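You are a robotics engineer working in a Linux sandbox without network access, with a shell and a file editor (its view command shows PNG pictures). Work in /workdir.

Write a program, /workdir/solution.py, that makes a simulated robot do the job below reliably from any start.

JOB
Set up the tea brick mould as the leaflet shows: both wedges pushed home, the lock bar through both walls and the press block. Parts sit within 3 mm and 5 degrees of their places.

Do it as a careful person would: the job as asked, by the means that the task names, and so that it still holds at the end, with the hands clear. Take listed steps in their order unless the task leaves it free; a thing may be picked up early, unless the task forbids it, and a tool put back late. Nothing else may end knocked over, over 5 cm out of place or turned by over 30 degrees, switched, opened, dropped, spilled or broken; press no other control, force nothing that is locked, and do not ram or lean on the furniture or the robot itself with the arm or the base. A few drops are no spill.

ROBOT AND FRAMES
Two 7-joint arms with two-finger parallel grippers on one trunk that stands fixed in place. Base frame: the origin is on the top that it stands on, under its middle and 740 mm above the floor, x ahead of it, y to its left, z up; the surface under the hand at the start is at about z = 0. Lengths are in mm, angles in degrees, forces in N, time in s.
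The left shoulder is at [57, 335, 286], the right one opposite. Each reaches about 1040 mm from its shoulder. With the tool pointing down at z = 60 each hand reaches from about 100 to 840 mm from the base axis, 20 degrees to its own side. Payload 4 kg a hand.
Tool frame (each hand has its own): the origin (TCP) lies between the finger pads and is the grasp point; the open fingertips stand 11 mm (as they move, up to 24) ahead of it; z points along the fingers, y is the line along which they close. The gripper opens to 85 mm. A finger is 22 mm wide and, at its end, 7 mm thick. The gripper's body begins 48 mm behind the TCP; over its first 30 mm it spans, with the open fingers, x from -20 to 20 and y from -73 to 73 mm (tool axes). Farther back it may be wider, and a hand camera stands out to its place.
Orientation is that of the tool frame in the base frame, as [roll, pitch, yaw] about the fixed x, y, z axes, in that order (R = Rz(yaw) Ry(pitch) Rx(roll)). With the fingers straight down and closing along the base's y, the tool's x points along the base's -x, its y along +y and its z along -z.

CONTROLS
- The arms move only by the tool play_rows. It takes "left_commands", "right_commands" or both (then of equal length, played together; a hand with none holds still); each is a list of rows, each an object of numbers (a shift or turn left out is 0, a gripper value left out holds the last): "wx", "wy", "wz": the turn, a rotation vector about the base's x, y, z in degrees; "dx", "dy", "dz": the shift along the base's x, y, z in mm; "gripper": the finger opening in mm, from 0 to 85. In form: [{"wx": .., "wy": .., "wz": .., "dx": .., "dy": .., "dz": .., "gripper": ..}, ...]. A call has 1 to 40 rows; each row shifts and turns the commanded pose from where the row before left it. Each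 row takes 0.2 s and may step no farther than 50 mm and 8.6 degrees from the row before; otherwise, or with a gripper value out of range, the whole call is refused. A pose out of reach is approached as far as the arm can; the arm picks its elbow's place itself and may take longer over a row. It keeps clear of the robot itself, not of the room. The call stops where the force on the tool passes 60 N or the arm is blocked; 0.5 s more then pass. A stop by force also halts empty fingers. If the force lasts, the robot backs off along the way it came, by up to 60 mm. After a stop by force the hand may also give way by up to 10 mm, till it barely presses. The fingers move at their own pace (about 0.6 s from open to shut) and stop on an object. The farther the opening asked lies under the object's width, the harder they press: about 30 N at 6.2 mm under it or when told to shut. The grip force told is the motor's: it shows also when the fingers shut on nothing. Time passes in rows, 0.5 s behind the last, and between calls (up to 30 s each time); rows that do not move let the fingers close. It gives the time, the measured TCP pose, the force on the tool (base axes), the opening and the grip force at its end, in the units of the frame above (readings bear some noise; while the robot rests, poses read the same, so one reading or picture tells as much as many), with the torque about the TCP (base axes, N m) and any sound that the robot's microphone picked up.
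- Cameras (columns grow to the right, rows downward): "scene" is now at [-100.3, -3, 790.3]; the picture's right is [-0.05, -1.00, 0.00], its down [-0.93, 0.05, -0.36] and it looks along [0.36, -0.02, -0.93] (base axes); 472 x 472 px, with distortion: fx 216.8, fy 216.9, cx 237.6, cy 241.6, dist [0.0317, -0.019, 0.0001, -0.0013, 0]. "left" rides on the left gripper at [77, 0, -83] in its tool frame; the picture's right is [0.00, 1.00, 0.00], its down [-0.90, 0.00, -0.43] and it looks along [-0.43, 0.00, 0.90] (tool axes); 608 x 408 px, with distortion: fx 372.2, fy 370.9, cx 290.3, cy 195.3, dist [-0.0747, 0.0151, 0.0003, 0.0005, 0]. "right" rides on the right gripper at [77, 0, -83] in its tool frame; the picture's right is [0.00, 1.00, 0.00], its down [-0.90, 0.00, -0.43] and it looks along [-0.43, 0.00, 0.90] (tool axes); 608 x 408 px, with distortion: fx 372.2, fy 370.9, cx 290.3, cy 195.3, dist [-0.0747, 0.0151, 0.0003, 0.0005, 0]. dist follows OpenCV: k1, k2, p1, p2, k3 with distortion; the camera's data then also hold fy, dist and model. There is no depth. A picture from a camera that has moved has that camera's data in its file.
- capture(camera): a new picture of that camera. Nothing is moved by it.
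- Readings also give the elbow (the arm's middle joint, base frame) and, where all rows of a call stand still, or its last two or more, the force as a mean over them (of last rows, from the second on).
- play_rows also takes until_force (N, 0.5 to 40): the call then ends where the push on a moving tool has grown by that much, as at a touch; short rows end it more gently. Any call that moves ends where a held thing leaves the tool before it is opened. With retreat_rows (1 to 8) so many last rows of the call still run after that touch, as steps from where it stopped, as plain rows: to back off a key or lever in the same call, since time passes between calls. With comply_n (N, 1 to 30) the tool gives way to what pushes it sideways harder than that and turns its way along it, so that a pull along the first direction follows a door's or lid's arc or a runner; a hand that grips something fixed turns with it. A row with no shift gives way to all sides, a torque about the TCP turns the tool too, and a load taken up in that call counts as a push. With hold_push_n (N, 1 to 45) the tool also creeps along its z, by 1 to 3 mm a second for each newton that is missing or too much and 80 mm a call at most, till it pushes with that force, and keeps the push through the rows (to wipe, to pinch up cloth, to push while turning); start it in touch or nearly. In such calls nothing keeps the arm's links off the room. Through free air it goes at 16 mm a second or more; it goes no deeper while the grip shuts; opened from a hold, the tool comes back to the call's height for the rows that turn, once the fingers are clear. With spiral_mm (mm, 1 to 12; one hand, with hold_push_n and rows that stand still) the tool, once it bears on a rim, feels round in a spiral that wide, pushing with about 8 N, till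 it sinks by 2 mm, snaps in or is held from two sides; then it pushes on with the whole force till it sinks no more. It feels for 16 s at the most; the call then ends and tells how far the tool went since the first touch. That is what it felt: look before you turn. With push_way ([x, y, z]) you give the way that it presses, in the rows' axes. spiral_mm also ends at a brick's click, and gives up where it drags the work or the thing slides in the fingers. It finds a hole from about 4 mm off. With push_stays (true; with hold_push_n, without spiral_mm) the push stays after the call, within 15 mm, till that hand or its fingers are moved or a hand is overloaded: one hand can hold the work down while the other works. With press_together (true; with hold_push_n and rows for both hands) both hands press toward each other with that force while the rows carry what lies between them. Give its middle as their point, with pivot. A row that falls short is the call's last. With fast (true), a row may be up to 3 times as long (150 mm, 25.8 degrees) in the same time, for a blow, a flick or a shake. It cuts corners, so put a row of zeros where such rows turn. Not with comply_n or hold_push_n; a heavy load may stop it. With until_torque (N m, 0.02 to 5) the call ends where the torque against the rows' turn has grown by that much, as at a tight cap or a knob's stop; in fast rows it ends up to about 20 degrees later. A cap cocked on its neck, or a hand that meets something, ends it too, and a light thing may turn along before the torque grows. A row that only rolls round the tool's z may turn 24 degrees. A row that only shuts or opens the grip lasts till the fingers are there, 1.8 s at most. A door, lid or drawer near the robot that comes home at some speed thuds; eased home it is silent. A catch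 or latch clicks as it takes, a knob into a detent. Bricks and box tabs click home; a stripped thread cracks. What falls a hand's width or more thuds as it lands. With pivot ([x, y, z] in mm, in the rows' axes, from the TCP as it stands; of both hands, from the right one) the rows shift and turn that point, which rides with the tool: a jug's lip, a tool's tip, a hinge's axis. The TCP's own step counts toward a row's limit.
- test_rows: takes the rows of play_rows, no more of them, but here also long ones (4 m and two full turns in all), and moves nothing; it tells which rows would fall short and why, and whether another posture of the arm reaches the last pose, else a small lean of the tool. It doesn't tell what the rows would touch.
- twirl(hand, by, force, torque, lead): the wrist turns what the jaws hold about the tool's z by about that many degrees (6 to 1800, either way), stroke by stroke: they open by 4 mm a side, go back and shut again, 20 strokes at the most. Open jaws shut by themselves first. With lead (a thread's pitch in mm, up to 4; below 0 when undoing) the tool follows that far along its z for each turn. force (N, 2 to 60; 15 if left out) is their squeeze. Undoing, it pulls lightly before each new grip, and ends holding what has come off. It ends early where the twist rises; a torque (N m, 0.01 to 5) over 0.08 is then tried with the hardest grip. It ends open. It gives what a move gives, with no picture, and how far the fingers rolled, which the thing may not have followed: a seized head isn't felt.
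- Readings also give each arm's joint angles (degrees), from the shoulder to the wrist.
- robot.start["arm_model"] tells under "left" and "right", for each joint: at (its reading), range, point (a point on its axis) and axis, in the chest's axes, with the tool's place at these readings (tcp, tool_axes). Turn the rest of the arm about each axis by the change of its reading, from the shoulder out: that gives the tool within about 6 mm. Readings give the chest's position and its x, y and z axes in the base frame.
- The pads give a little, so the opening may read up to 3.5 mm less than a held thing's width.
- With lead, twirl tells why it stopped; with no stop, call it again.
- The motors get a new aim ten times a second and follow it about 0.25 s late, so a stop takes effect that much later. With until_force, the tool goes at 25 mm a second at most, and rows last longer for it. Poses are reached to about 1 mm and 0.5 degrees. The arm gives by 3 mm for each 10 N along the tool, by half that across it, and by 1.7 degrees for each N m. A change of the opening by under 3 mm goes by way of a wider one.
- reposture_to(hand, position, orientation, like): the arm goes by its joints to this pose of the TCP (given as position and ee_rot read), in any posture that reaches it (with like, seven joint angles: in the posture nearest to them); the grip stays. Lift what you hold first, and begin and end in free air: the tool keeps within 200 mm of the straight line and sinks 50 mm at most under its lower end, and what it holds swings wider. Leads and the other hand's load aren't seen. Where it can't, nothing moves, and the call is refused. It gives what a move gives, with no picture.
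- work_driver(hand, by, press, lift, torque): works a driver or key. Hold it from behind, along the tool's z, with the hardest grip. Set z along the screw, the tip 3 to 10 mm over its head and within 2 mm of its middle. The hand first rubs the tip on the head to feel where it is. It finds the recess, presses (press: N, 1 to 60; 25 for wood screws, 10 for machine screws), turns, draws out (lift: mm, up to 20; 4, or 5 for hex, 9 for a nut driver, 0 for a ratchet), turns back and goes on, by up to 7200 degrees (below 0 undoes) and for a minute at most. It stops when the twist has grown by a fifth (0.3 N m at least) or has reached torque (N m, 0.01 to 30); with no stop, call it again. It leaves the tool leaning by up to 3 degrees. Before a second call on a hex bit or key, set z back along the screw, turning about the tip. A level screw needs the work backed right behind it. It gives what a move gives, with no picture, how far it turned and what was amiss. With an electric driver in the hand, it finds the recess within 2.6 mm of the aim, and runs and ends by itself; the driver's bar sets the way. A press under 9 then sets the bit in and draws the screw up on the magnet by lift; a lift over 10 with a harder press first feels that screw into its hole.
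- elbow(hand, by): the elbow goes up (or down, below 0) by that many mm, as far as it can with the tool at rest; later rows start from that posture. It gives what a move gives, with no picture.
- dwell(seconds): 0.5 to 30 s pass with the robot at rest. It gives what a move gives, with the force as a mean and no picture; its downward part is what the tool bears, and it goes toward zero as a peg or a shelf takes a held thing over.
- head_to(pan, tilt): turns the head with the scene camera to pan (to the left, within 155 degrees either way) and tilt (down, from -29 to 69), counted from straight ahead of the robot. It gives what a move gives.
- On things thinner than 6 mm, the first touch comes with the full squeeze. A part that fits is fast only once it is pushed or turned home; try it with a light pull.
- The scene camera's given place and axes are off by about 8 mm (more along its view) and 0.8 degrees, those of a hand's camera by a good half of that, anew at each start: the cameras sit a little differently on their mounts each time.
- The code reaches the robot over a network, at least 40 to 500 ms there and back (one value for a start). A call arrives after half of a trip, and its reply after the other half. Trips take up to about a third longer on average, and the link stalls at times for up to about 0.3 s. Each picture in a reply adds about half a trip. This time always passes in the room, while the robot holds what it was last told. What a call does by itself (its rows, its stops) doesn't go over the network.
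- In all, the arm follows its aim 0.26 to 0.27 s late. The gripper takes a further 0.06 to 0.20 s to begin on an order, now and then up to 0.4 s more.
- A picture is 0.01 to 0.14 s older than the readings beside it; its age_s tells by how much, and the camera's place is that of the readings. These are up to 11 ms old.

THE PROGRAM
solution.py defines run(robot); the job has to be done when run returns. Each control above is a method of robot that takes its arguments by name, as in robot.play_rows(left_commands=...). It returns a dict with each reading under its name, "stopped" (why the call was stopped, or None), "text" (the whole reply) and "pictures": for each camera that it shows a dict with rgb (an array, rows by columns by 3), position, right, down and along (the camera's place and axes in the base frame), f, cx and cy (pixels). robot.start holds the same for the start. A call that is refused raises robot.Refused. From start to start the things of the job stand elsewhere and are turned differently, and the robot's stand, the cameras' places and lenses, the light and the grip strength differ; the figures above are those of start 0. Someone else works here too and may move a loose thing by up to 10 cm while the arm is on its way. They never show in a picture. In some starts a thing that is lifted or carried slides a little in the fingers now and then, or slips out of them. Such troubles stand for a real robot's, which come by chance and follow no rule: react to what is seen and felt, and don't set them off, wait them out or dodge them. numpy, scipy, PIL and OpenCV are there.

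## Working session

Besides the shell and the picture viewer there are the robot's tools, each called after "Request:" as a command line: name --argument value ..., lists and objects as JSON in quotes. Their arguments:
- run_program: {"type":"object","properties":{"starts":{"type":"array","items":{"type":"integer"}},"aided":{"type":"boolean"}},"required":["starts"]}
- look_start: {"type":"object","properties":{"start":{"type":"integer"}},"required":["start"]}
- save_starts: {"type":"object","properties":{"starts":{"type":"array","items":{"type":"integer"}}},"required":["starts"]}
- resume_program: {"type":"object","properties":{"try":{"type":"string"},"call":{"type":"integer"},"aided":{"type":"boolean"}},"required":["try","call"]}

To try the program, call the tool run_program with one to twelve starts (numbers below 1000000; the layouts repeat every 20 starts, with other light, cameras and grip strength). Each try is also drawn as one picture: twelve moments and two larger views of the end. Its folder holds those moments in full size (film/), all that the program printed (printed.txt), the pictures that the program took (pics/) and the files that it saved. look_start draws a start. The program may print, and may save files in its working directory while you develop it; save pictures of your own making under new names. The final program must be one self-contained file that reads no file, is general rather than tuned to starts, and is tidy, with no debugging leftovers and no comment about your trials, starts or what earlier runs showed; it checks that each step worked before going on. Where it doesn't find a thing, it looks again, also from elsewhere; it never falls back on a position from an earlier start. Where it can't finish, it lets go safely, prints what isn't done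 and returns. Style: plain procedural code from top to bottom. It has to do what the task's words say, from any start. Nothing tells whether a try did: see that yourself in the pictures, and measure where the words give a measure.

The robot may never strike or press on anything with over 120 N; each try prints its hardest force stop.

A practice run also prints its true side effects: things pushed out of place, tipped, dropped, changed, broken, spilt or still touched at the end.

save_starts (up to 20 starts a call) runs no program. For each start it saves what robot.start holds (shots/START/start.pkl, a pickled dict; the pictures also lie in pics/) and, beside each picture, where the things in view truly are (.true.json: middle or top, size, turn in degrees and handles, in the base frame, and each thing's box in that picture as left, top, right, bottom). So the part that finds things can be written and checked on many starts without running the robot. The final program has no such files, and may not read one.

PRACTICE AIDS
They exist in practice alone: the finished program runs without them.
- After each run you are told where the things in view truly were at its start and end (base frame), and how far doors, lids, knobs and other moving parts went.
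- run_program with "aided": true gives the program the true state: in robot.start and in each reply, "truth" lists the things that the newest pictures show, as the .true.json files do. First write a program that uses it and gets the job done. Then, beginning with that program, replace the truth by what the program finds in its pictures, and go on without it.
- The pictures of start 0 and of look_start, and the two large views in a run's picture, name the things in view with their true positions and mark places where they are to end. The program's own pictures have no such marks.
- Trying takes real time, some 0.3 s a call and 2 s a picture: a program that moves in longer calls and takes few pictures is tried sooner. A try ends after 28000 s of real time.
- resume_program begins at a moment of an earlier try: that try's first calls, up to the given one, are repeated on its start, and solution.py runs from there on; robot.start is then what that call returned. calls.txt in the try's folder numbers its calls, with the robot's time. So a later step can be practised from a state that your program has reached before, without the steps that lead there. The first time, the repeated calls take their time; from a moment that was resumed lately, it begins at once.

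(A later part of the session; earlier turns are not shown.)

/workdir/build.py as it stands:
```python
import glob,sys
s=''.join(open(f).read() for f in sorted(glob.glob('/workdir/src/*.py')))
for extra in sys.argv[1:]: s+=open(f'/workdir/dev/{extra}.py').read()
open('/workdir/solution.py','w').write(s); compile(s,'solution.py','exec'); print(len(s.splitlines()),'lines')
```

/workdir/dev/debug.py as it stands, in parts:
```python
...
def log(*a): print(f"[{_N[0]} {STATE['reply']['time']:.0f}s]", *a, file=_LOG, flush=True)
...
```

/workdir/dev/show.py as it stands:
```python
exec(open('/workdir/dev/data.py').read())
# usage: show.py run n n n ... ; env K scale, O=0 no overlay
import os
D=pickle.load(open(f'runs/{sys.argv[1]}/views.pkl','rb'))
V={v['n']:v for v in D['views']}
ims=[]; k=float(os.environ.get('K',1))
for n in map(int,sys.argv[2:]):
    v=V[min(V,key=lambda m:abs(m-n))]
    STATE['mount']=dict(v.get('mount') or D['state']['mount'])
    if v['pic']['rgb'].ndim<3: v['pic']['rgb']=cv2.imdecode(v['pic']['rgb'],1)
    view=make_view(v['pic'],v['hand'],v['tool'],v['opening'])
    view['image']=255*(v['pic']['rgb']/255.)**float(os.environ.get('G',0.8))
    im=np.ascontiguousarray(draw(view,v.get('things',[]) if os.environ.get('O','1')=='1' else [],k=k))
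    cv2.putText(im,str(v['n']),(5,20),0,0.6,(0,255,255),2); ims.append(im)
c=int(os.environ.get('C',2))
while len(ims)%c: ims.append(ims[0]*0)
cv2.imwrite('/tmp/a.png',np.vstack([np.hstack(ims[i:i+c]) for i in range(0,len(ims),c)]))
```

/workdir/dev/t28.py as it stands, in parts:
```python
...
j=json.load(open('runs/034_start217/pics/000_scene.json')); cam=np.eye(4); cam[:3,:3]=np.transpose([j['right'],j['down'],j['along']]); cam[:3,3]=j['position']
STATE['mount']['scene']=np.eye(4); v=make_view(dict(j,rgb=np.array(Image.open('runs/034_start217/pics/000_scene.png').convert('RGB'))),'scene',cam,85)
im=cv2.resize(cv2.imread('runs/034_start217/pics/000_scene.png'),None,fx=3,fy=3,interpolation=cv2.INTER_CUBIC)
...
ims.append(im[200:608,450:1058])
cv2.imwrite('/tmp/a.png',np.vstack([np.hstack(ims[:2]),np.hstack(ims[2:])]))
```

```bash
cd /workdir && rm -rf dev/src_v8 && cp -r src dev/src_v8 && python build.py debug
```

```text
1862 lines
```

Request:
run_program --starts '[220,221,222,223,224,225,226,227,228,237]'

```text
start 220: the program ran to its end; ended at 1192 s after 393 calls; force stops 0; side effects: none; picture: runs/039_start220/film.png
truly, at the start (base frame, mm): iron mould bed middle [194.0, 90.0, 19.0], turned 112.0 degrees; brass pattern plate middle [262.0, 268.0, 6.0], turned 53.0 degrees; long mould wall middle [364.0, 216.0, 36.0], turned -86.0 degrees; short mould wall middle [455.0, 310.0, 18.0], turned -59.0 degrees; dark wedge middle [410.0, 252.0, 19.0], turned 59.0 degrees; long mould wall middle [329.0, -112.0, 36.0], turned -96.0 degrees; short mould wall middle [386.0, -220.0, 18.0], turned 173.0 degrees; dark wedge middle [87.0, -236.0, 19.0], turned -134.0 degrees; press block middle [147.0, -75.0, 31.0], turned -179.0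 degrees; steel lock bar middle [350.0, 43.0, 5.0], turned -158.0 degrees; brick mould leaflet middle [544.0, 60.0, 133.0], turned -90.0 degrees
truly, at the end (base frame, mm): iron mould bed middle [194.0, 90.0, 19.0], turned 112.0 degrees; long mould wall middle [226.0, 103.0, 46.0], turned -68.0 degrees; short mould wall middle [176.0, 135.0, 36.0], turned 113.0 degrees; dark wedge middle [241.0, 109.0, 37.0], turned -68.0 degrees; long mould wall middle [163.0, 77.0, 46.0], turned 112.0 degrees; short mould wall middle [212.0, 46.0, 36.0], turned 113.0 degrees; dark wedge middle [148.0, 70.0, 37.0], turned 112.0 degrees; press block middle [194.0, 90.0, 71.0], turned -68.0 degrees; steel lock bar middle [194.0, 90.0, 66.0], turned -68.0 degrees; leaf basket middle [310.0, -780.0, 27.0], turned -90.0 degrees; glass flask middle [245.0, -650.0, 60.0], turned -90.0 degrees; tea flask leaflet middle [489.0, -650.0, 133.0], turned -90.0 degrees; bamboo flask cap middle [325.0, -535.0, 17.0], turned -90.0 degrees; grip sleeve middle [205.0, -515.0, 28.0], turned -90.0 degrees
Setback: the plate slipped out of the fingers
The mould is set up.

start 221: the program ran to its end; ended at 1596 s after 524 calls; force stops 0; side effects: none; picture: runs/039_start221/film.png
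truly, at the start (base frame, mm): iron mould bed middle [311.0, 29.0, 19.0], turned -93.0 degrees; brass pattern plate middle [136.0, 92.0, 6.0], turned -2.0 degrees; long mould wall middle [419.0, 245.0, 36.0], turned -91.0 degrees; short mould wall middle [178.0, 307.0, 18.0], turned 63.0 degrees; dark wedge middle [200.0, 208.0, 19.0], turned -137.0 degrees; long mould wall middle [358.0, -226.0, 36.0], turned -90.0 degrees; short mould wall middle [289.0, -139.0, 18.0], turned 110.0 degrees; dark wedge middle [196.0, -103.0, 19.0], turned -26.0 degrees; press block middle [138.0, -200.0, 31.0], turned 16.0 degrees; steel lock bar middle [429.0, 8.0, 5.0], turned 3.0 degrees; brick mould leaflet middle [555.0, -47.0, 133.0], turned -92.0 degrees
truly, at the end (base frame, mm): iron mould bed middle [311.0, 29.0, 19.0], turned -93.0 degrees; long mould wall middle [276.0, 30.0, 46.0], turned 87.0 degrees; short mould wall middle [313.0, 76.0, 36.0], turned 87.0 degrees; dark wedge middle [361.0, 27.0, 37.0], turned -93.0 degrees; long mould wall middle [345.0, 27.0, 46.0], turned -93.0 degrees; short mould wall middle [309.0, -19.0, 36.0], turned 88.0 degrees; dark wedge middle [260.0, 31.0, 37.0], turned 87.0 degrees; press block middle [311.0, 28.0, 71.0], turned -93.0 degrees; steel lock bar middle [311.0, 28.0, 66.0], turned -93.0 degrees; glass flask middle [295.0, -700.0, 60.0], turned -90.0 degrees; leaf basket middle [360.0, -830.0, 27.0], turned -90.0 degrees; tea flask leaflet middle [539.0, -700.0, 133.0], turned -90.0 degrees; grip sleeve middle [255.0, -565.0, 28.0], turned -90.0 degrees; bamboo flask cap middle [375.0, -585.0, 17.0], turned -90.0 degrees
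Setback: the plate is not where it was
Setback: the plate is not to be seen in its seat
Setback: the wedge slipped out of the fingers
Setback: the wedge slipped out of the fingers
The mould is set up.

start 222: the program ran to its end; ended at 1665 s after 532 calls; force stops 0; side effects: none; picture: runs/039_start222/film.png
truly, at the start (base frame, mm): iron mould bed middle [330.0, -112.0, 19.0], turned 107.0 degrees; brass pattern plate middle [138.0, 71.0, 6.0], turned -93.0 degrees; long mould wall middle [357.0, 71.0, 36.0], turned -72.0 degrees; short mould wall middle [433.0, 133.0, 18.0], turned -74.0 degrees; dark wedge middle [280.0, 30.0, 19.0], turned 127.0 degrees; long mould wall middle [410.0, -328.0, 36.0], turned -91.0 degrees; short mould wall middle [267.0, -445.0, 18.0], turned 132.0 degrees; dark wedge middle [204.0, -328.0, 19.0], turned 54.0 degrees; press block middle [55.0, -174.0, 31.0], turned 31.0 degrees; steel lock bar middle [452.0, -19.0, 5.0], turned -4.0 degrees; brick mould leaflet middle [598.0, -72.0, 133.0], turned -88.0 degrees; flask collar middle [350.0, -585.0, 15.0], turned -90.0 degrees; bamboo flask cap middle [375.0, -685.0, 17.0], turned -90.0 degrees; tea flask leaflet middle [539.0, -800.0, 133.0], turned -90.0 degrees; grip sleeve middle [255.0, -665.0, 28.0], turned -90.0 degrees; glass flask middle [295.0, -800.0, 60.0], turned -90.0 degrees
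truly, at the end (base frame, mm): iron mould bed middle [330.0, -112.0, 19.0], turned 107.0 degrees; long mould wall middle [297.0, -122.0, 46.0], turned 107.0 degrees; short mould wall middle [345.0, -158.0, 36.0], turned -73.0 degrees; dark wedge middle [282.0, -127.0, 37.0], turned 107.0 degrees; long mould wall middle [364.0, -101.0, 46.0], turned -73.0 degrees; short mould wall middle [316.0, -66.0, 36.0], turned -73.0 degrees; press block middle [330.0, -112.0, 71.0], turned 107.0 degrees; steel lock bar middle [331.0, -111.0, 66.0], turned -73.0 degrees; tea tin lid middle [290.0, 690.0, 81.0], turned 90.0 degrees; glass flask middle [295.0, -800.0, 60.0], turned -90.0 degrees; tea tin middle [290.0, 690.0, 34.0], turned 90.0 degrees; grip sleeve middle [255.0, -665.0, 28.0], turned -90.0 degrees; bamboo flask cap middle [375.0, -685.0, 17.0], turned -90.0 degrees; tea flask leaflet middle [539.0, -800.0, 133.0], turned -90.0 degrees; flask collar middle [350.0, -585.0, 15.0], turned -90.0 degrees; leaf dish middle [70.0, 780.0, -2.0], turned 90.0 degrees
Setback: the short wall slipped out of the fingers
Setback: the short wall slipped out of the fingers
Setback: the short wall slipped out of the fingers
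The mould is set up.

start 223: the program ran to its end; ended at 1110 s after 387 calls; force stops 0; side effects: none; picture: runs/039_start223/film.png
truly, at the start (base frame, mm): iron mould bed middle [214.0, 427.0, 19.0], turned -76.0 degrees; brass pattern plate middle [132.0, 651.0, 6.0], turned 40.0 degrees; long mould wall middle [350.0, 635.0, 36.0], turned -98.0 degrees; short mould wall middle [422.0, 507.0, 18.0], turned -110.0 degrees; dark wedge middle [274.0, 605.0, 19.0], turned 167.0 degrees; long mould wall middle [283.0, 189.0, 36.0], turned -62.0 degrees; dark wedge middle [430.0, 445.0, 19.0], turned -177.0 degrees; press block middle [127.0, 139.0, 31.0], turned -33.0 degrees; steel lock bar middle [352.0, 423.0, 5.0], turned 12.0 degrees; brick mould leaflet middle [594.0, 459.0, 133.0], turned -87.0 degrees; flask collar middle [350.0, -85.0, 15.0], turned -90.0 degrees; bamboo flask cap middle [375.0, -185.0, 17.0], turned -90.0 degrees; grip sleeve middle [255.0, -165.0, 28.0], turned -90.0 degrees
truly, at the end (base frame, mm): iron mould bed middle [214.0, 427.0, 19.0], turned -76.0 degrees; long mould wall middle [181.0, 418.0, 46.0], turned 104.0 degrees; long mould wall middle [248.0, 434.0, 46.0], turned -76.0 degrees; short mould wall middle [226.0, 380.0, 36.0], turned 104.0 degrees; dark wedge middle [263.0, 438.0, 37.0], turned -76.0 degrees; press block middle [214.0, 427.0, 71.0], turned -76.0 degrees; steel lock bar middle [214.0, 426.0, 66.0], turned -76.0 degrees
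Setback: the lock bar slipped out of the fingers
The mould is set up.

start 224: the program ran to its end; ended at 812 s after 319 calls; force stops 0; side effects: none; picture: runs/039_start224/film.png
truly, at the start (base frame, mm): iron mould bed middle [271.0, 19.0, 19.0], turned 179.0 degrees; brass pattern plate middle [101.0, 115.0, 6.0], turned -120.0 degrees; long mould wall middle [382.0, 208.0, 36.0], turned -97.0 degrees; short mould wall middle [315.0, 275.0, 18.0], turned -129.0 degrees; dark wedge middle [429.0, 38.0, 19.0], turned 99.0 degrees; long mould wall middle [371.0, -163.0, 36.0], turned -113.0 degrees; short mould wall middle [95.0, -19.0, 18.0], turned 161.0 degrees; dark wedge middle [285.0, -144.0, 19.0], turned 146.0 degrees; press block middle [194.0, -261.0, 31.0], turned -82.0 degrees; steel lock bar middle [475.0, -251.0, 5.0], turned 159.0 degrees; brick mould leaflet middle [580.0, 55.0, 133.0], turned -83.0 degrees; flask collar middle [350.0, -485.0, 15.0], turned -90.0 degrees; bamboo flask cap middle [375.0, -585.0, 17.0], turned -90.0 degrees
truly, at the end (base frame, mm): iron mould bed middle [271.0, 19.0, 19.0], turned 179.0 degrees; long mould wall middle [271.0, 54.0, 46.0], turned -1.0 degrees; short mould wall middle [222.0, 21.0, 36.0], turned -1.0 degrees; dark wedge middle [272.0, 70.0, 37.0], turned -1.0 degrees; long mould wall middle [270.0, -15.0, 46.0], turned 179.0 degrees; short mould wall middle [319.0, 19.0, 36.0], turned 179.0 degrees; dark wedge middle [269.0, -31.0, 37.0], turned 179.0 degrees; press block middle [271.0, 20.0, 71.0], turned 179.0 degrees; steel lock bar middle [270.0, 19.0, 66.0], turned 179.0 degrees; glass flask middle [295.0, -700.0, 60.0], turned -90.0 degrees; tea tin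 middle [290.0, 790.0, 34.0], turned 90.0 degrees; leaf basket middle [360.0, -830.0, 27.0], turned -90.0 degrees; tea flask leaflet middle [539.0, -700.0, 133.0], turned -90.0 degrees; grip sleeve middle [255.0, -565.0, 28.0], turned -90.0 degrees; bamboo flask cap middle [375.0, -585.0, 17.0], turned -90.0 degrees
The mould is set up.

start 225: the program ran to its end; ended at 854 s after 280 calls; force stops 0; side effects: none; picture: runs/039_start225/film.png
truly, at the start (base frame, mm): iron mould bed middle [314.0, -122.0, 19.0], turned -89.0 degrees; brass pattern plate middle [278.0, 145.0, 6.0], turned -149.0 degrees; long mould wall middle [453.0, 68.0, 36.0], turned -95.0 degrees; short mould wall middle [330.0, 42.0, 18.0], turned -55.0 degrees; dark wedge middle [125.0, -12.0, 19.0], turned 66.0 degrees; long mould wall middle [432.0, -323.0, 36.0], turned -66.0 degrees; short mould wall middle [179.0, -210.0, 18.0], turned -47.0 degrees; dark wedge middle [217.0, -6.0, 19.0], turned -161.0 degrees; press block middle [297.0, -370.0, 31.0], turned -152.0 degrees; steel lock bar middle [431.0, -106.0, 5.0], turned -15.0 degrees; brick mould leaflet middle [598.0, -107.0, 133.0], turned -90.0 degrees; flask collar middle [350.0, -585.0, 15.0], turned -90.0 degrees; bamboo flask cap middle [375.0, -685.0, 17.0], turned -90.0 degrees; tea flask leaflet middle [539.0, -800.0, 133.0], turned -90.0 degrees
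truly, at the end (base frame, mm): iron mould bed middle [314.0, -122.0, 19.0], turned -89.0 degrees; long mould wall middle [279.0, -123.0, 46.0], turned 91.0 degrees; short mould wall middle [314.0, -170.0, 36.0], turned 91.0 degrees; dark wedge middle [263.0, -124.0, 37.0], turned 91.0 degrees; long mould wall middle [348.0, -121.0, 46.0], turned -89.0 degrees; short mould wall middle [313.0, -74.0, 36.0], turned 91.0 degrees; press block middle [313.0, -122.0, 71.0], turned -89.0 degrees; steel lock bar middle [314.0, -121.0, 66.0], turned 91.0 degrees; tea tin lid middle [290.0, 690.0, 81.0], turned 90.0 degrees; glass flask middle [295.0, -800.0, 60.0], turned -90.0 degrees; tea tin middle [290.0, 690.0, 34.0], turned 90.0 degrees; grip sleeve middle [255.0, -665.0, 28.0], turned -90.0 degrees; bamboo flask cap middle [375.0, -685.0, 17.0], turned -90.0 degrees; tea flask leaflet middle [539.0, -800.0, 133.0], turned -90.0 degrees; flask collar middle [350.0, -585.0, 15.0], turned -90.0 degrees; leaf dish middle [70.0, 780.0, -2.0], turned 90.0 degrees
The mould is set up.

start 226: the program ran to its end; ended at 859 s after 301 calls; force stops 0; side effects: none; picture: runs/039_start226/film.png
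truly, at the start (base frame, mm): iron mould bed middle [253.0, -97.0, 19.0], turned 9.0 degrees; brass pattern plate middle [228.0, 81.0, 6.0], turned 166.0 degrees; long mould wall middle [408.0, 163.0, 36.0], turned -64.0 degrees; short mould wall middle [212.0, 240.0, 18.0], turned 97.0 degrees; dark wedge middle [325.0, 229.0, 19.0], turned -89.0 degrees; long mould wall middle [415.0, -238.0, 36.0], turned -121.0 degrees; short mould wall middle [324.0, -359.0, 18.0], turned 91.0 degrees; dark wedge middle [96.0, -236.0, 19.0], turned -172.0 degrees; press block middle [290.0, -289.0, 31.0], turned 7.0 degrees; steel lock bar middle [416.0, -82.0, 5.0], turned 166.0 degrees; brick mould leaflet middle [595.0, 45.0, 133.0], turned -91.0 degrees; flask collar middle [350.0, -535.0, 15.0], turned -90.0 degrees; bamboo flask cap middle [375.0, -635.0, 17.0], turned -90.0 degrees
truly, at the end (base frame, mm): iron mould bed middle [253.0, -97.0, 19.0], turned 9.0 degrees; long mould wall middle [259.0, -131.0, 46.0], turned -171.0 degrees; short mould wall middle [301.0, -89.0, 36.0], turned 9.0 degrees; dark wedge middle [245.0, -47.0, 37.0], turned 9.0 degrees; long mould wall middle [248.0, -63.0, 46.0], turned 9.0 degrees; short mould wall middle [206.0, -104.0, 36.0], turned -171.0 degrees; dark wedge middle [261.0, -147.0, 37.0], turned -171.0 degrees; press block middle [254.0, -96.0, 71.0], turned 9.0 degrees; steel lock bar middle [254.0, -96.0, 66.0], turned 9.0 degrees; tea tin lid middle [290.0, 740.0, 81.0], turned 90.0 degrees; glass flask middle [295.0, -750.0, 60.0], turned -90.0 degrees; tea tin middle [290.0, 740.0, 34.0], turned 90.0 degrees; tea flask leaflet middle [539.0, -750.0, 133.0], turned -90.0 degrees; leaf basket middle [360.0, -880.0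, 27.0], turned -90.0 degrees; grip sleeve middle [255.0, -615.0, 28.0], turned -90.0 degrees; bamboo flask cap middle [375.0, -635.0, 17.0], turned -90.0 degrees
The mould is set up.

start 227: the program ran to its end; ended at 795 s after 296 calls; force stops 0; side effects: none; picture: runs/039_start227/film.png
truly, at the start (base frame, mm): iron mould bed middle [266.0, 76.0, 19.0], turned -94.0 degrees; brass pattern plate middle [15.0, 127.0, 6.0], turned 134.0 degrees; long mould wall middle [284.0, 272.0, 36.0], turned -65.0 degrees; short mould wall middle [346.0, 215.0, 18.0], turned 3.0 degrees; dark wedge middle [142.0, 32.0, 19.0], turned -32.0 degrees; long mould wall middle [275.0, -126.0, 36.0], turned -84.0 degrees; short mould wall middle [382.0, -78.0, 18.0], turned 171.0 degrees; dark wedge middle [188.0, -159.0, 19.0], turned -156.0 degrees; press block middle [84.0, -211.0, 31.0], turned -98.0 degrees; steel lock bar middle [377.0, 66.0, 5.0], turned -175.0 degrees; brick mould leaflet middle [544.0, 60.0, 133.0], turned -90.0 degrees
truly, at the end (base frame, mm): iron mould bed middle [266.0, 76.0, 19.0], turned -94.0 degrees; long mould wall middle [300.0, 74.0, 46.0], turned -94.0 degrees; short mould wall middle [269.0, 125.0, 36.0], turned 86.0 degrees; dark wedge middle [215.0, 80.0, 37.0], turned 86.0 degrees; long mould wall middle [231.0, 79.0, 46.0], turned 86.0 degrees; short mould wall middle [262.0, 28.0, 36.0], turned 86.0 degrees; dark wedge middle [316.0, 72.0, 37.0], turned -94.0 degrees; press block middle [266.0, 76.0, 71.0], turned 86.0 degrees; steel lock bar middle [266.0, 77.0, 66.0], turned 86.0 degrees; leaf basket middle [310.0, -780.0, 27.0], turned -90.0 degrees; glass flask middle [245.0, -650.0,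 60.0], turned -90.0 degrees; tea flask leaflet middle [489.0, -650.0, 133.0], turned -90.0 degrees; bamboo flask cap middle [325.0, -535.0, 17.0], turned -90.0 degrees; grip sleeve middle [205.0, -515.0, 28.0], turned -90.0 degrees
The mould is set up.

start 228: the program ran to its end; ended at 1993 s after 646 calls; force stops 0; side effects: none; picture: runs/039_start228/film.png
truly, at the start (base frame, mm): iron mould bed middle [199.0, -42.0, 19.0], turned -20.0 degrees; brass pattern plate middle [197.0, 184.0, 6.0], turned -138.0 degrees; long mould wall middle [362.0, 132.0, 36.0], turned -61.0 degrees; short mould wall middle [289.0, 262.0, 18.0], turned 106.0 degrees; dark wedge middle [385.0, -37.0, 19.0], turned -7.0 degrees; long mould wall middle [366.0, -154.0, 36.0], turned -103.0 degrees; short mould wall middle [396.0, -260.0, 18.0], turned 82.0 degrees; dark wedge middle [171.0, -316.0, 19.0], turned 38.0 degrees; press block middle [256.0, -229.0, 31.0], turned -78.0 degrees; steel lock bar middle [519.0, 172.0, 5.0], turned -164.0 degrees; brick mould leaflet middle [568.0, -145.0, 133.0], turned -97.0 degrees; flask collar middle [350.0, -535.0, 15.0], turned -90.0 degrees
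truly, at the end (base frame, mm): iron mould bed middle [199.0, -42.0, 19.0], turned -20.0 degrees; long mould wall middle [187.0, -74.0, 46.0], turned 160.0 degrees; short mould wall middle [244.0, -58.0, 36.0], turned -20.0 degrees; dark wedge middle [216.0, 5.0, 37.0], turned -20.0 degrees; long mould wall middle [210.0, -9.0, 46.0], turned -20.0 degrees; short mould wall middle [153.0, -26.0, 36.0], turned 160.0 degrees; dark wedge middle [182.0, -89.0, 37.0], turned 160.0 degrees; press block middle [198.0, -42.0, 71.0], turned -19.0 degrees; steel lock bar middle [198.0, -41.0, 66.0], turned 160.0 degrees; tea tin lid middle [290.0, 740.0, 81.0], turned 90.0 degrees; glass flask middle [295.0, -750.0, 60.0], turned -90.0 degrees; tea tin middle [290.0, 740.0, 34.0], turned 90.0 degrees; tea flask leaflet middle [539.0, -750.0, 133.0], turned -90.0 degrees; leaf basket middle [360.0, -880.0, 27.0], turned -90.0 degrees; grip sleeve middle [255.0, -615.0, 28.0], turned -90.0 degrees; bamboo flask cap middle [375.0, -635.0, 17.0], turned -90.0 degrees
Setback: the plate slipped out of the fingers
Setback: the long wall slipped out of the fingers
Setback: the long wall slipped out of the fingers
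Setback: the fingers did not close on the lock bar
The mould is set up.

start 237: the program ran to its end; ended at 1087 s after 400 calls; force stops 0; side effects: none; picture: runs/039_start237/film.png
truly, at the start (base frame, mm): iron mould bed middle [184.0, 8.0, 19.0], turned -168.0 degrees; brass pattern plate middle [310.0, 160.0, 6.0], turned 78.0 degrees; long mould wall middle [422.0, 224.0, 36.0], turned -90.0 degrees; short mould wall middle [442.0, 334.0, 18.0], turned 113.0 degrees; dark wedge middle [182.0, 197.0, 19.0], turned -54.0 degrees; long mould wall middle [384.0, -180.0, 36.0], turned -84.0 degrees; short mould wall middle [111.0, -209.0, 18.0], turned -162.0 degrees; dark wedge middle [156.0, -315.0, 19.0], turned 106.0 degrees; press block middle [248.0, -182.0, 31.0], turned 9.0 degrees; steel lock bar middle [374.0, -55.0, 5.0], turned 113.0 degrees; brick mould leaflet middle [561.0, -72.0, 133.0], turned -87.0 degrees; flask collar middle [350.0, -485.0, 15.0], turned -90.0 degrees
truly, at the end (base frame, mm): iron mould bed middle [184.0, 8.0, 19.0], turned -168.0 degrees; long mould wall middle [177.0, 41.0, 46.0], turned 12.0 degrees; short mould wall middle [231.0, 17.0, 36.0], turned 12.0 degrees; dark wedge middle [174.0, 57.0, 37.0], turned 12.0 degrees; long mould wall middle [191.0, -27.0, 46.0], turned -168.0 degrees; short mould wall middle [137.0, -2.0, 36.0], turned 12.0 degrees; dark wedge middle [195.0, -42.0, 37.0], turned -168.0 degrees; press block middle [184.0, 7.0, 71.0], turned -169.0 degrees; steel lock bar middle [183.0, 7.0, 66.0], turned -168.0 degrees; glass flask middle [295.0, -700.0, 60.0], turned -90.0 degrees; tea tin middle [290.0, 790.0, 34.0], turned 90.0 degrees; leaf basket middle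 [360.0, -830.0, 27.0], turned -90.0 degrees; tea flask leaflet middle [539.0, -700.0, 133.0], turned -90.0 degrees; grip sleeve middle [255.0, -565.0, 28.0], turned -90.0 degrees; bamboo flask cap middle [375.0, -585.0, 17.0], turned -90.0 degrees
Setback: the wedge is not where it was
The mould is set up.
```

```bash
cd /workdir && cat > dev/ends.py <<'EOF'
import cv2,numpy as np,sys,glob
rows=[]
for d in sorted(glob.glob(f'runs/{sys.argv[1]}_start*')):
    fs=sorted(glob.glob(d+'/film/*.png')); a=cv2.imread(d+'/pics/000_scene.png'); b=cv2.imread(fs[-1])
    b=cv2.resize(b,a.shape[1::-1])
    im=np.hstack([a[70:300,60:460],b[70:300,60:460]]); cv2.putText(im,d[-3:],(5,20),0,0.7,(0,0,255),2); rows.append(im)
if len(rows)%2: rows.append(rows[0]*0)
cv2.imwrite('/tmp/a.png',np.vstack([np.hstack(rows[i:i+2]) for i in range(0,len(rows),2)]))
EOF
python dev/ends.py 039; grep -h "REFUSED\|!!" runs/039*/log.txt | grep -v touch | cut -c1-220 | head -20; python - <<'EOF'
import re,glob,numpy as np
R=[]
for f in glob.glob('/workdir/runs/039*/log.txt'):
    for m in re.finditer(r'\[(\d+) \d+s\] swing \w+ (\w+) dt ([\d.]+) dq (\d+) len (\d+) bulge (\d+) dip (-?\d+) miss (\d+)',open(f).read()):
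        R.append([int(f[-11:-8]),int(m[1])]+list(map(float,m.groups()[2:])))
R=np.array(R); print(len(R),'miss',np.percentile(R[:,-1],[50,90,99,100]))
print(R[R[:,-1]>12])
EOF
```

```text
[47 163s]    !! play_rows stopped in row 12 (right hand): the held thing left the tool; the commanded pose is now the measured one [-0.5, -0.4, 0.1] []
[269 783s]    !! reposture_to stopped (left hand): the held thing left the tool; the commanded pose is now the measured one [0.3, 1.1, -0.3] ['heard: thud', 'stopped (left hand): the held thing left the tool; the command
[348 1056s]    !! reposture_to stopped (left hand): the held thing left the tool; the commanded pose is now the measured one [-1.2, -0.2, -0.2] ['heard: thud', 'stopped (left hand): the held thing left the tool; the comm
[142 424s]    !! reposture_to stopped (right hand): the held thing left the tool; the commanded pose is now the measured one [-0.1, -0.6, 0.0] ['stopped (right hand): the held thing left the tool; the commanded pose is n
[242 793s]    !! REFUSED reposture_to {'hand': 'right', 'position': [473.77103610707735, 74.52711131927614, 119.99999999999991], 'orientation': [160.4159194514593, -28.636836611293344, 86.12730808800877], 'like': [42.130
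[244 797s]    !! REFUSED reposture_to {'hand': 'right', 'position': [473.77103610707735, 74.52711131927614, 119.99999999999991], 'orientation': [160.4159194514593, -28.636836611293344, 86.12730808800877], 'like': [42.130
[252 815s]    !! play_rows stopped in row 10 (right hand): the held thing left the tool; the commanded pose is now the measured one [0.2, 0.2, 0.1] []
[292 777s]    !! play_rows None [-0.6, -0.5, 0.7] ['heard: thud']
[61 212s]    !! reposture_to stopped (right hand): the held thing left the tool; the commanded pose is now the measured one [-0.4, 0.4, 0.1] ['heard: thud', 'stopped (right hand): the held thing left the tool; the comman
[336 1140s]    !! reposture_to stopped (left hand): the held thing left the tool; the commanded pose is now the measured one [-0.2, -0.4, 0.6] ['stopped (left hand): the held thing left the tool; the commanded pose is no
1123 miss [  1.    6.8  16.  187. ]
[[220.   26.    3.9  57.  369.   55.    0.   19. ]
 [220.   67.    3.1  38.  344.   35.    0.   14. ]
 [220.   80.    5.8  83.  430.   60.    0.   14. ]
 [220.   81.    5.3  88.  369.   46.    0.  102. ]
 [220.   83.    6.1  89.  307.   32.    0.   13. ]
 [221.  100.    3.2  38.  343.   35.    0.   13. ]
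 [221.  116.    5.5  71.  307.   32.    0.   13. ]
 [221.  122.    5.5  84.  430.   60.    0.   13. ]
 [221.  126.    4.7  72.  346.   41.    0.   15. ]
 [221.  269.    4.4  61.  119.    5.    0.   82. ]
 [221.  316.    5.5  71.  307.   32.    0.   15. ]
 [221.  379.    6.1  84.  429.   60.    0.   13. ]
 [221.  382.    5.4  71.  307.   32.    0.   14. ]
 [221.  407.    3.6  44.  379.   58.    0.   16. ]
 [222.  142.    9.  160.  514.   99.    0.  128. ]
 [222.  169.    3.3  38.  343.   35.    0.   13. ]
 [222.  178.    5.5  71.  307.   32.    0.   16. ]
 [222.  179.    4.8  72.  346.   40.    0.   15. ]
 [222.  185.    5.1  88.  369.   46.    0.   96. ]
 [222.  242.    0.    0.  429.   61.    1.  102. ]
 [222.  244.    0.    0.  200.   16.    0.   55. ]
 [222.  290.    5.5  71.  307.   32.    0.   15. ]
 [222.  299.    5.6  71.  307.   32.    0.   13. ]
 [222.  348.    3.2  38.  344.   35.    0.   14. ]
 [222.  365.    4.7  72.  346.   40.    0.   13. ]
 [222.  373.    5.3  72.  306.   32.    0.   13. ]
 [222.  374.    4.8  72.  346.   40.    0.   13. ]
 [223.   37.   11.  201.  461.   98.    0.   27. ]
 [223.  324.    6.   84.  429.   60.    0.   13. ]
 [223.  325.    5.1  86.  368.   46.    0.   99. ]
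 [223.  328.    4.6  71.  346.   40.    0.   14. ]
 [223.  336.    5.4  71.  306.   32.    0.   15. ]
 [228.   61.    4.3  42.  227.   14.    0.  187. ]
 [228.   97.    5.2  71.  307.   32.    0.   15. ]
 [228.  336.    3.3  49.  428.   62.    0.   21. ]
 [228.  355.    3.1  36.  344.   35.    0.   14. ]
 [228.  371.    5.2  71.  307.   32.    0.   16. ]
 [237.  251.    4.4  71.  346.   40.    0.   15. ]
 [237.  259.    4.8  71.  307.   32.    0.   14. ]]
```

View /tmp/a.png

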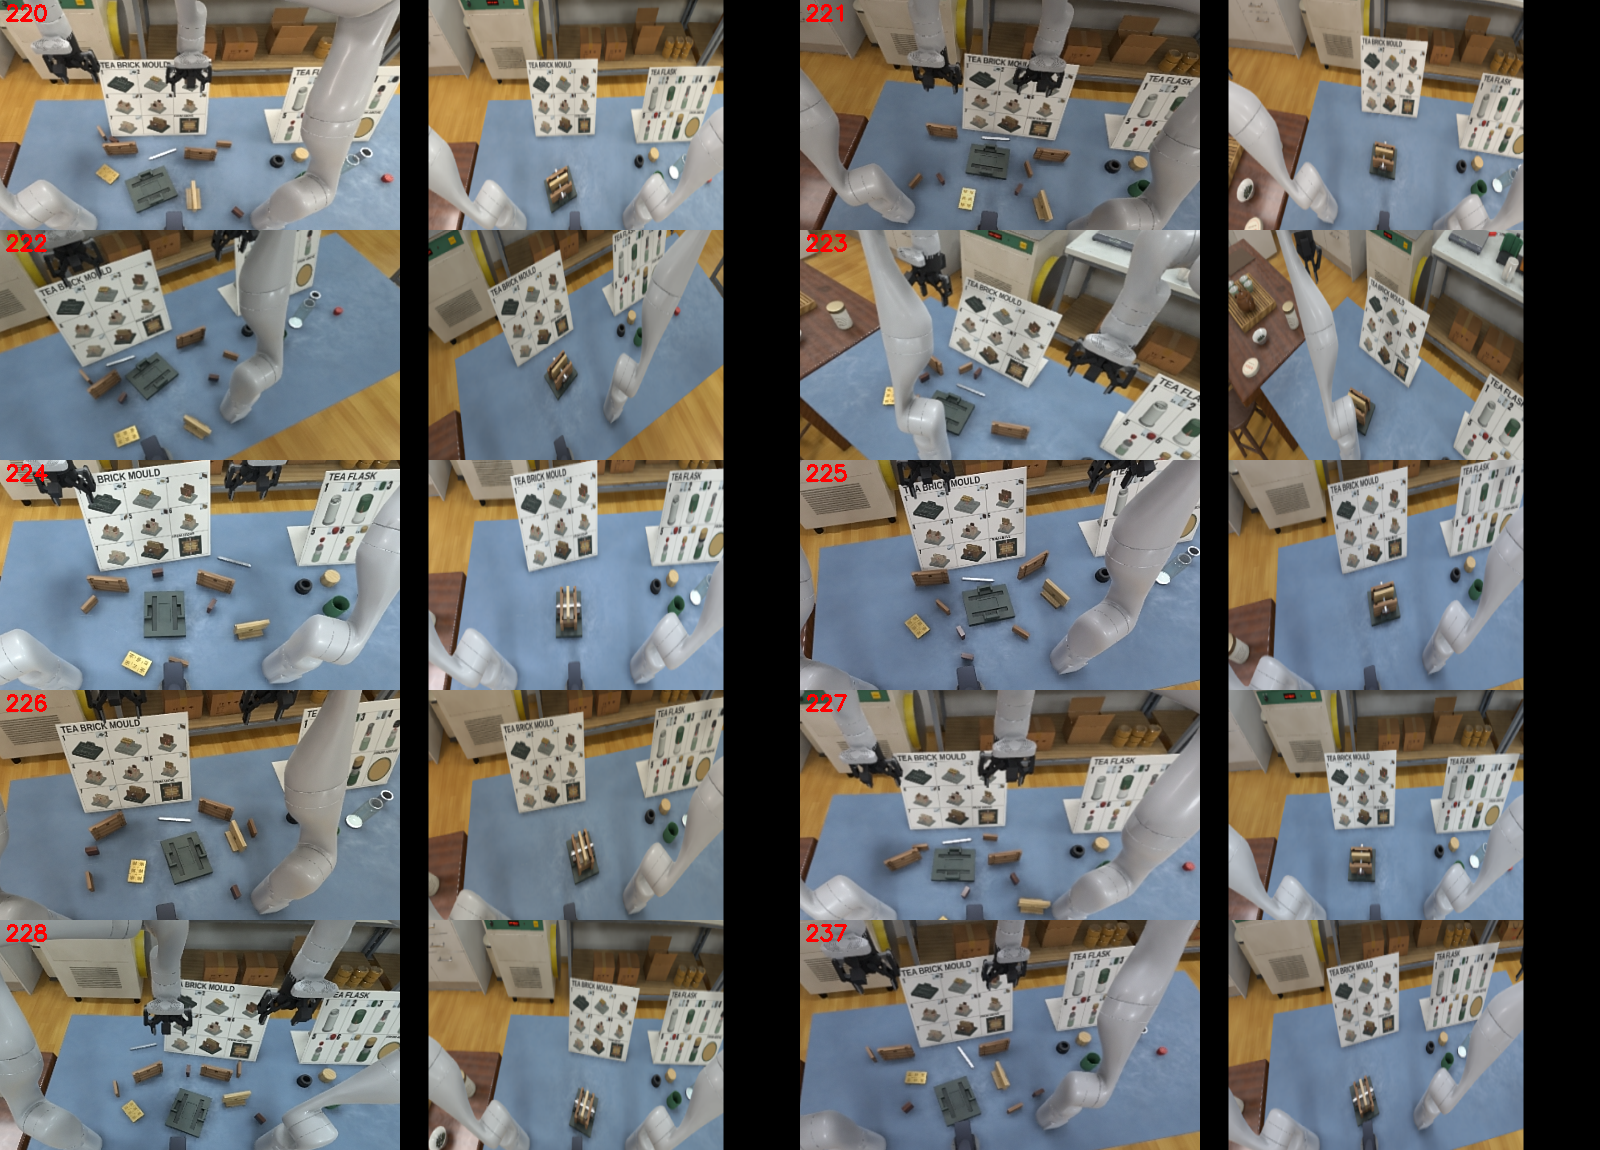

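```bash
cd /workdir && grep -v "swing\|line_to" runs/039_start221/log.txt | cut -c1-200 | sed -n '20,75p'; echo ......; grep -n "SETBACK" runs/039_start228/log.txt | cut -c1-150
```

```text
      plate [135.7  92.4  -0.2  -0.    0.   -2.5] 0.86
      short wall [178.4 307.3  -0.2   0.   -0.  152.6] 0.88
      short wall [ 288.7 -139.7   -0.2   -0.    -0.    19.9] 0.58
      wedge [ 195.6 -103.    -0.2   -0.    -0.   -26.1] 0.87
      wedge [ 200.3  209.    -0.2   -0.    -0.  -135.8] 0.84
      lock bar [428.5   8.2  -0.2  -0.   -0.   93. ] 0.62[array([ 0.8,  2.6, -5.7, -0.4, -0.5,  0.1]), array([ 6.2, -2.8, -7.2, -0.3,  0. ,  0.1])]
[34 111s] next_carry ==== plate right grip [ -0.    0.   24.8 180.    0.  180. ] roll 0 op 68 cost 0.3 seat 0
[37 141s] travel left [300. 760. 380. 180.   0.  60.] dq 0
[38 143s] set_fingers 68.4 -> 67.9 grip 0.1 F [0.5, -0.3, -0.3]
[41 154s] travel right [ 135.7   92.4  102.6 -180.     0.   177.5] dq 0
[42 154s] fit_either_way plate 0.36 [135.3  91.9  -0.2  -0.    0.   -2.4]
[42 154s] pick SETBACK the plate is not where it was
[43 156s] set_fingers 74.9 -> 75.3 grip 0.1 F [0.1, -0.6, 0.6]
[47 171s] travel right [ 300. -760.  380.  180.    0.  -60.] dq 1
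[48 175s] travel left [286.1 450.  415.7 180.  -20.    0. ] dq 1
[50 182s] travel left [286.1 150.  415.7 180.  -20.    0. ] dq 0
[53 190s] travel left [300. 760. 380. 180.   0.  60.] dq 1
[54 192s] set_fingers 85.0 -> 85.3 grip 0.1 F [-0.2, 0.3, 0.4]
[55 195s] travel right [ 286.1 -450.   415.7  180.   -20.     0. ] dq 1
[57 202s] travel right [ 286.1 -150.   415.7  180.   -20.     0. ] dq 0
[58 202s] find_mould True [310.5  28.6  -0.2  -0.    0.   87.3]
[58 202s] look_again 
      bed [310.5  28.6  -0.2  -0.    0.   87.3] 0.75
      press block [ 136.6 -199.7   -0.2    0.    -0.    16.6] 0.61
      long wall [419.1 245.   -0.2   0.    0.  -91.4] 0.82
      long wall [ 357.1 -226.    -0.2    0.    -0.   -90.4] 0.69
      plate [135.8  92.5  -0.2  -0.    0.   -2.3] 0.84
      short wall [178.2 307.5  -0.2  -0.    0.  152.7] 0.87
      short wall [ 288.  -139.4   -0.2   -0.    -0.    19.9] 0.63
      wedge [ 195.2 -102.8   -0.2    0.    -0.   -26.4] 0.88
      wedge [ 200.   208.9   -0.2    0.    -0.  -136.8] 0.83
      lock bar [428.2   7.4  -0.2  -0.   -0.   92.8] 0.64
[58 202s] next_carry ==== plate right grip [ -0.    0.   24.8 180.   -0.    0. ] roll 0 op 68 cost 0.3 seat 0
[59 219s] set_fingers 68.4 -> 68.1 grip 0.0 F [-0.5, 0.5, 0.2]
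[61 224s] travel right [135.8  92.5 102.6 180.    0.   -2.3] dq 2
[62 224s] fit_either_way plate 0.54 [136.4  92.5  -0.2  -0.    0.   -2. ]
[66 234s] set_fingers 0.0 -> 53.4 grip 26.8 F [0.2, 0.6, 0.0]
[67 237s] pick True
[70 248s] travel right [310.4  28.6 105.  180.    0.   87.3] dq 2
[71 248s] check_load 0.67 in_hand [ -0.3  -0.4  24.7 180.   -0.5   0.1]
[71 248s] check_mould 0.82 bed [310.2  29.1  87.3] 
[74 254s] check_load 0.82 in_hand [ -0.2  -0.4  24.7 180.   -0.5   0.1]
[74 254s] check_mould 0.77 bed [310.5  28.6  87.3] 
[76 256s]    !! play_rows touch [0.0, 0.3, -3.0] []
[77 258s]    !! play_rows touch [-0.4, -0.2, -2.7] []
[78 262s] set_fingers 59.4 -> 59.5 grip 0.1 F [-0.1, 0.7, -0.3]
[80 266s] check_mould 0.81 bed [310.6  28.5  87.3] 
[80 266s] check_seat plate 0.02 colour 0.01 [ 0.1  0.1  0.  -0.   0.  -0.2]
[80 266s] carry SETBACK the plate is not to be seen in its seat
[81 268s] set_fingers 66.5 -> 66.9 grip 0.2 F [0.2, 0.1, -0.4]
[85 282s] travel right [ 300. -760.  380.  180.    0.  -60.] dq 0
[86 286s] travel left [286.1 450.  415.7 180.  -20.    0. ] dq 3
[88 293s] travel left [286.1 150.  415.7 180.  -20.    0. ] dq 0
[91 301s] travel left [300. 760. 380. 180.   0.  60.] dq 1
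[92 303s] set_fingers 85.0 -> 85.1 grip 0.1 F [0.1, -0.6, 0.1]
[93 306s] travel right [ 286.1 -450.   415.7  180.   -20.     0. ] dq 1
......
80:[61 216s] travel SETBACK the plate slipped out of the fingers
81:[61 216s] carry SETBACK the plate slipped out of the fingers
220:[168 556s] line_to SETBACK the long wall slipped out of the fingers
221:[168 556s] travel SETBACK the long wall slipped out of the fingers
222:[168 556s] carry SETBACK the long wall slipped out of the fingers
438:[336 1143s] travel SETBACK the long wall slipped out of the fingers
439:[336 1143s] carry SETBACK the long wall slipped out of the fingers
768:[583 1814s] pick SETBACK the fingers did not close on the lock bar
```

```bash
cd /workdir && grep -v "swing\|line_to" runs/039_start221/log.txt | cut -c1-200 | sed -n '76,102p' | grep -v travel; echo ....; sed -n '752,790p' runs/039_start228/log.txt | cut -c1-200; echo ....; grep -E "^\[(79|80|81|82|83) " runs/039_start220/log.txt | cut -c1-200; echo ...; grep -E "^\[(23[6-9]|24[0-9]|25[0-3]) " runs/039_start222/log.txt | cut -c1-520
```

```text
[96 313s] find_mould True [310.4  29.1  -0.2  -0.    0.   87.3]
[129 426s] find_in_seat plate parts 1
[129 426s] look_again 
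      bed [310.4  29.1  -0.2  -0.    0.   87.3] 0.75
      press block [ 136.7 -199.1   -0.2   -0.     0.    16.4] 0.63
      long wall [419.3 245.3  -0.2   0.    0.  -91.5] 0.82
      long wall [ 357.1 -225.5   -0.2   -0.    -0.   -90.4] 0.67
      short wall [178.3 307.9  -0.2  -0.    0.  152.6] 0.86
      short wall [ 288.1 -138.9   -0.2   -0.    -0.    20.3] 0.61
      wedge [ 200.   209.3   -0.2    0.    -0.  -136.7] 0.85
      wedge [ 195.3 -102.5   -0.2    0.     0.   -26.1] 0.83
      lock bar [428.2   8.7  -0.2  -0.    0.   92.8] 0.67
....
[573 1790s]    !! play_rows touch [-0.7, -0.6, 0.7] []
[573 1792s] line_to (1,) {'until_force': 6} err [ 0.  -0.6  5.  -0.1 -0.  -0. ] F [-0.7, -0.6, 0.7] op 14.1
[574 1793s] set_fingers 20.7 -> 20.9 grip 0.1 F [-0.2, -0.8, -0.8]
[575 1797s] line_to (5,) {'until_force': 12} err [-0.2  0.  -0.4 -0.1  0.  -0. ] F [0.3, -0.4, -0.2] op 20.9
[576 1797s] check_mould 0.93 bed [199.  -42.  160.5] we[ 0.  -0.3 -0.   0.   0.  -0.2] we[ 0.2  0.1 -0.  -0.   0.  -0.2]
[576 1797s] check_seat press block 0.94 colour 0.81 [ 0.6  0.7 -0.  -0.   0.  -0.1]
[576 1797s] carry True
[576 1797s] next_carry ==== lock bar left grip [ 20.    0.   26.7 180.    0.    0. ] roll 0 op 26 cost 1.5 seat 0
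[577 1800s] set_fingers 25.9 -> 25.7 grip 0.1 F [-0.1, 0.0, 0.2]
[578 1805s] swing left True dt 4.5 dq 70 len 414 bulge 50 dip 0 miss 2 [-49.5  14.2   4.7 -10.7  -3.2  -3.2 -69.8]
[578 1805s] travel left [514.2 191.6 104.5 180.    0.  106.1] dq 2
[579 1805s] fit_either_way lock bar 0.89 [519.6 172.3  -0.2  -0.    0.  105.8]
[580 1807s] line_to (5,) {'until_force': 6} err [-0.2 -0.1 -0.3  0.3  0.1 -0. ] F [0.0, 0.0, 0.1] op 25.7
[581 1811s] line_to (5,) {'until_force': 6} err [-0.8  0.1 -0.8  0.3  0.1 -0. ] F [0.0, -1.0, 0.0] op 25.7
[582 1812s] line_to (5,) {'until_force': 6} err [-0.   0.1 -0.7  0.3  0.1 -0. ] F [1.0, -0.8, -0.1] op 25.7
[583 1814s] set_fingers 0.0 -> 0.0 grip 16.9 F [-0.5, 0.5, 0.2]
[583 1814s] pick SETBACK the fingers did not close on the lock bar
[584 1816s] set_fingers 7.0 -> 8.0 grip 0.0 F [0.6, 0.4, 0.2]
[585 1820s] line_to (5,) {'until_force': 12} err [ 0.1 -0.5  0.8  0.   0.   0. ] F [0.1, -0.6, -0.3] op 8.0
[586 1823s] line_to () {} err [0.5 0.4 0.9 0.  0.  0. ] F [0.6, 0.2, -1.5] op 8.0
[587 1825s] set_fingers 85.0 -> 85.1 grip 0.1 F [0.2, -0.4, -0.4]
[588 1834s] swing left True dt 9.4 dq 168 len 415 bulge 74 dip 0 miss 2 [-65.4 -45.3  -3.8  19.4 -13.1  12.4 167.7]
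[588 1834s] travel left [286.1 450.  415.7 180.  -20.    0. ] dq 2
[590 1841s] swing left True dt 6.9 dq 104 len 311 bulge 37 dip 11 miss 1 [ 103.6    6.3    1.2   -3.8   31.9    0.1 -103.9]
[590 1841s] travel left [286.1 150.  415.7 180.  -20.    0. ] dq 1
[592 1845s] swing left True dt 4.2 dq 57 len 298 bulge 37 dip 0 miss 3 [-57.   19.3   2.1 -20.3  -8.8   6.5  29.4]
[593 1849s] swing left True dt 3.5 dq 60 len 415 bulge 52 dip 0 miss 1 [-60.3  19.3  -1.5 -20.4  -8.8   6.5  29.1]
[593 1849s] travel left [300. 760. 380. 180.   0.  60.] dq 1
[594 1851s] set_fingers 85.0 -> 84.9 grip 0.0 F [-0.5, -0.7, 0.9]
[595 1854s] swing right True dt 3.3 dq 45 len 322 bulge 35 dip 0 miss 1 [ 15.  -45.4  -0.5  45.  -14.4 -13.9  45.1]
[595 1854s] travel right [ 286.1 -450.   415.7  180.   -20.     0. ] dq 1
[597 1861s] swing right True dt 6.7 dq 103 len 311 bulge 37 dip 10 miss 0 [ 102.4    6.8    0.8   -4.2   31.2    0.7 -103.2]
[597 1861s] travel right [ 286.1 -150.   415.7  180.   -20.     0. ] dq 0
[598 1861s] find_mould True [199.4 -41.8  -0.2  -0.   -0.  160.6]
[599 1868s] swing right True dt 7.3 dq 57 len 298 bulge 37 dip 0 miss 2 [-56.9  19.3   1.9 -20.4  -8.7   6.6  29.2]
[600 1872s] swing right True dt 3.5 dq 60 len 415 bulge 52 dip 0 miss 1 [-60.2  19.1  -1.7 -20.2  -8.3   6.5  29. ]
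[600 1872s] travel right [ 300. -760.  380.  180.    0.  -60.] dq 1
[601 1875s] swing left True dt 3.5 dq 51 len 384 bulge 40 dip 0 miss 1 [ 50.9 -12.2  -0.5  14.3   7.   -9.5 -21.9]
[602 1878s] swing left True dt 3.1 dq 40 len 343 bulge 35 dip 0 miss 10 [ 40.4 -11.9 -10.9  13.9   7.1  -9.4 -22.1]
....
[80 279s] swing left True dt 5.8 dq 83 len 430 bulge 60 dip 0 miss 14 [ 66.2  -3.4 -17.2   3.8  20.6   0.6 -83.4]
[81 284s] swing left True dt 5.3 dq 88 len 369 bulge 46 dip 0 miss 102 [ -6.3  -0.4 -87.7   2.9  20.8   0.9 -82.1]
[81 284s] travel left [186.1  30.  415.7 180.  -20.    0. ] dq 102
[83 290s] swing left True dt 6.1 dq 89 len 307 bulge 32 dip 0 miss 13 [ 17.5  -3.5  88.8   1.1 -20.6  -4.7  72.3]
...
[236 776s] line_to (5,) {'until_force': 6} err [ 0.8 -1.   0.3  0.1  0.   0.1] F [0.3, 0.6, -0.2] op 78.8
[237 778s] line_to (5,) {'until_force': 6} err [-0.  -0.8  0.6  0.1  0.   0.1] F [0.7, 0.0, 0.6] op 78.8
[238 780s] set_fingers 0.0 -> 62.8 grip 35.2 F [-0.2, 0.0, -0.2]
[239 783s] line_to (5,) {'until_force': 12} err [-0.4  0.8 -1.7  0.   0.   0. ] F [-0.5, 0.3, -0.3] op 62.8
[239 783s] pick True
[240 791s] line_to () {} err [ 0.6  1.1 -0.7  0.   0.   0. ] F [-0.4, 0.4, -0.6] op 62.8
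[241 793s] line_to () {} err [ 1.4 -1.  -0.8  0.   0.   0. ] F [-0.7, -0.8, 0.3] op 62.8
[242 793s]    !! REFUSED reposture_to {'hand': 'right', 'position': [473.77103610707735, 74.52711131927614, 119.99999999999991], 'orientation': [160.4159194514593, -28.636836611293344, 86.12730808800877], 'like': [42.130877796896584, 33.329828903588435, 0.0, 112.96279311336053, 86.0474461594207, -4.168101080535877, -48.35676788419181]} it found no way there; nothing moved
[242 793s] swing right False dt 0.0 dq 0 len 429 bulge 61 dip 1 miss 102 [0. 0. 0. 0. 0. 0. 0.]
[243 797s] swing right True dt 4.0 dq 47 len 229 bulge 16 dip 1 miss 3 [ 10.3   9.4   5.2 -13.8  18.6 -19.  -46.9]
[244 797s]    !! REFUSED reposture_to {'hand': 'right', 'position': [473.77103610707735, 74.52711131927614, 119.99999999999991], 'orientation': [160.4159194514593, -28.636836611293344, 86.12730808800877], 'like': [42.130877796896584, 33.329828903588435, 0.0, 112.96279311336053, 86.0474461594207, -4.168101080535877, -48.35676788419181]} it found no way there; nothing moved
[244 797s] swing right False dt 0.0 dq 0 len 200 bulge 16 dip 0 miss 55 [0. 0. 0. 0. 0. 0. 0.]
[245 800s] swing right True dt 2.6 dq 28 len 105 bulge 4 dip 0 miss 3 [  5.1   4.8   2.4  -6.4  12.9 -10.1 -28.1]
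[246 802s] swing right True dt 2.4 dq 29 len 94 bulge 3 dip 0 miss 2 [  2.1   4.8  -1.4  -7.   14.7  -8.1 -29.1]
[247 807s] swing right True dt 4.5 dq 70 len 218 bulge 34 dip 11 miss 2 [ 12.4  10.9  -3.   -2.1 -69.8 -26.1  34.9]
[248 811s] swing right True dt 4.3 dq 65 len 113 bulge 40 dip 0 miss 0 [ 15.9  10.8   1.7  -2.1 -65.1 -27.6  28.1]
[249 813s] line_to () {} err [ 0.4  1.1 -1.   0.1 -0.  -0. ] F [0.0, 0.1, 0.1] op 62.8
[250 815s] line_to () {} err [ 0.   1.  -1.1 -0.3  0.2  0.1] F [0.2, 0.1, -0.3] op 62.8
[250 815s] travel right [379.3 295.9 107.5 180.  -70.1  30. ] dq 2
[251 815s] check_load 0.87 in_hand [ -21.    -0.2   27.2 -110.5   -0.   -90. ]
[252 815s]    !! play_rows stopped in row 10 (right hand): the held thing left the tool; the commanded pose is now the measured one [0.2, 0.2, 0.1] []
[252 818s] line_to SETBACK the short wall slipped out of the fingers
[252 818s] carry SETBACK the short wall slipped out of the fingers
[253 819s] set_fingers 7.2 -> 8.0 grip 0.1 F [-0.3, 0.0, -0.1]
```

```bash
cd /workdir && python dev/show.py 039_start221 42 62 80 74; sed -n '790,830p' runs/039_start228/log.txt | grep -A12 look_again | cut -c1-150
```

```text
[614 1904s] look_again 
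      bed [199.4 -41.8  -0.2  -0.   -0.  160.6] 0.89
      lock bar [588.5 179.6  -0.2  -0.   -0.  111.5] 0.75
[614 1904s] next_carry ==== lock bar left grip [ 20.    0.   26.7 180.   -0.  180. ] roll 0 op 26 cost 1.5 seat 0
[615 1916s] swing right True dt 11.7 dq 79 len 109 bulge 8 dip 0 miss 1 [ 12.5  19.4  -6.1 -23.3  20.1   7.3 -78.8]
[615 1916s] travel right [ 300. -760.  380.  180.    0.  -60.] dq 1
[616 1918s] set_fingers 25.9 -> 25.6 grip 0.0 F [-0.3, 1.4, 0.1]
[617 1921s] swing left True dt 2.9 dq 44 len 303 bulge 28 dip 0 miss 0 [ 44.   14.   -3.   -6.   10.3  -6.5 -12.7]
[618 1924s] swing left True dt 3.0 dq 46 len 371 bulge 35 dip 0 miss 2 [ 46.   14.2  -1.2  -6.   11.   -6.1 -13.3]
[619 1926s] line_to () {} err [-0.3  0.8  0.3 -0.3 -0.   0.4] F [0.2, 0.3, 0.1] op 25.6
[619 1926s] travel left [ 581.1  198.2  104.5 -180.     0.   -68.5] dq 2
[620 1926s] fit_either_way lock bar 0.94 [588.  179.1  -0.2  -0.   -0.  111.4]
[621 1929s] line_to (5,) {'until_force': 6} err [-0.1  0.5  0.8 -0.4  0.1 -0. ] F [-1.7, -0.3, -0.4] op 25.6
```

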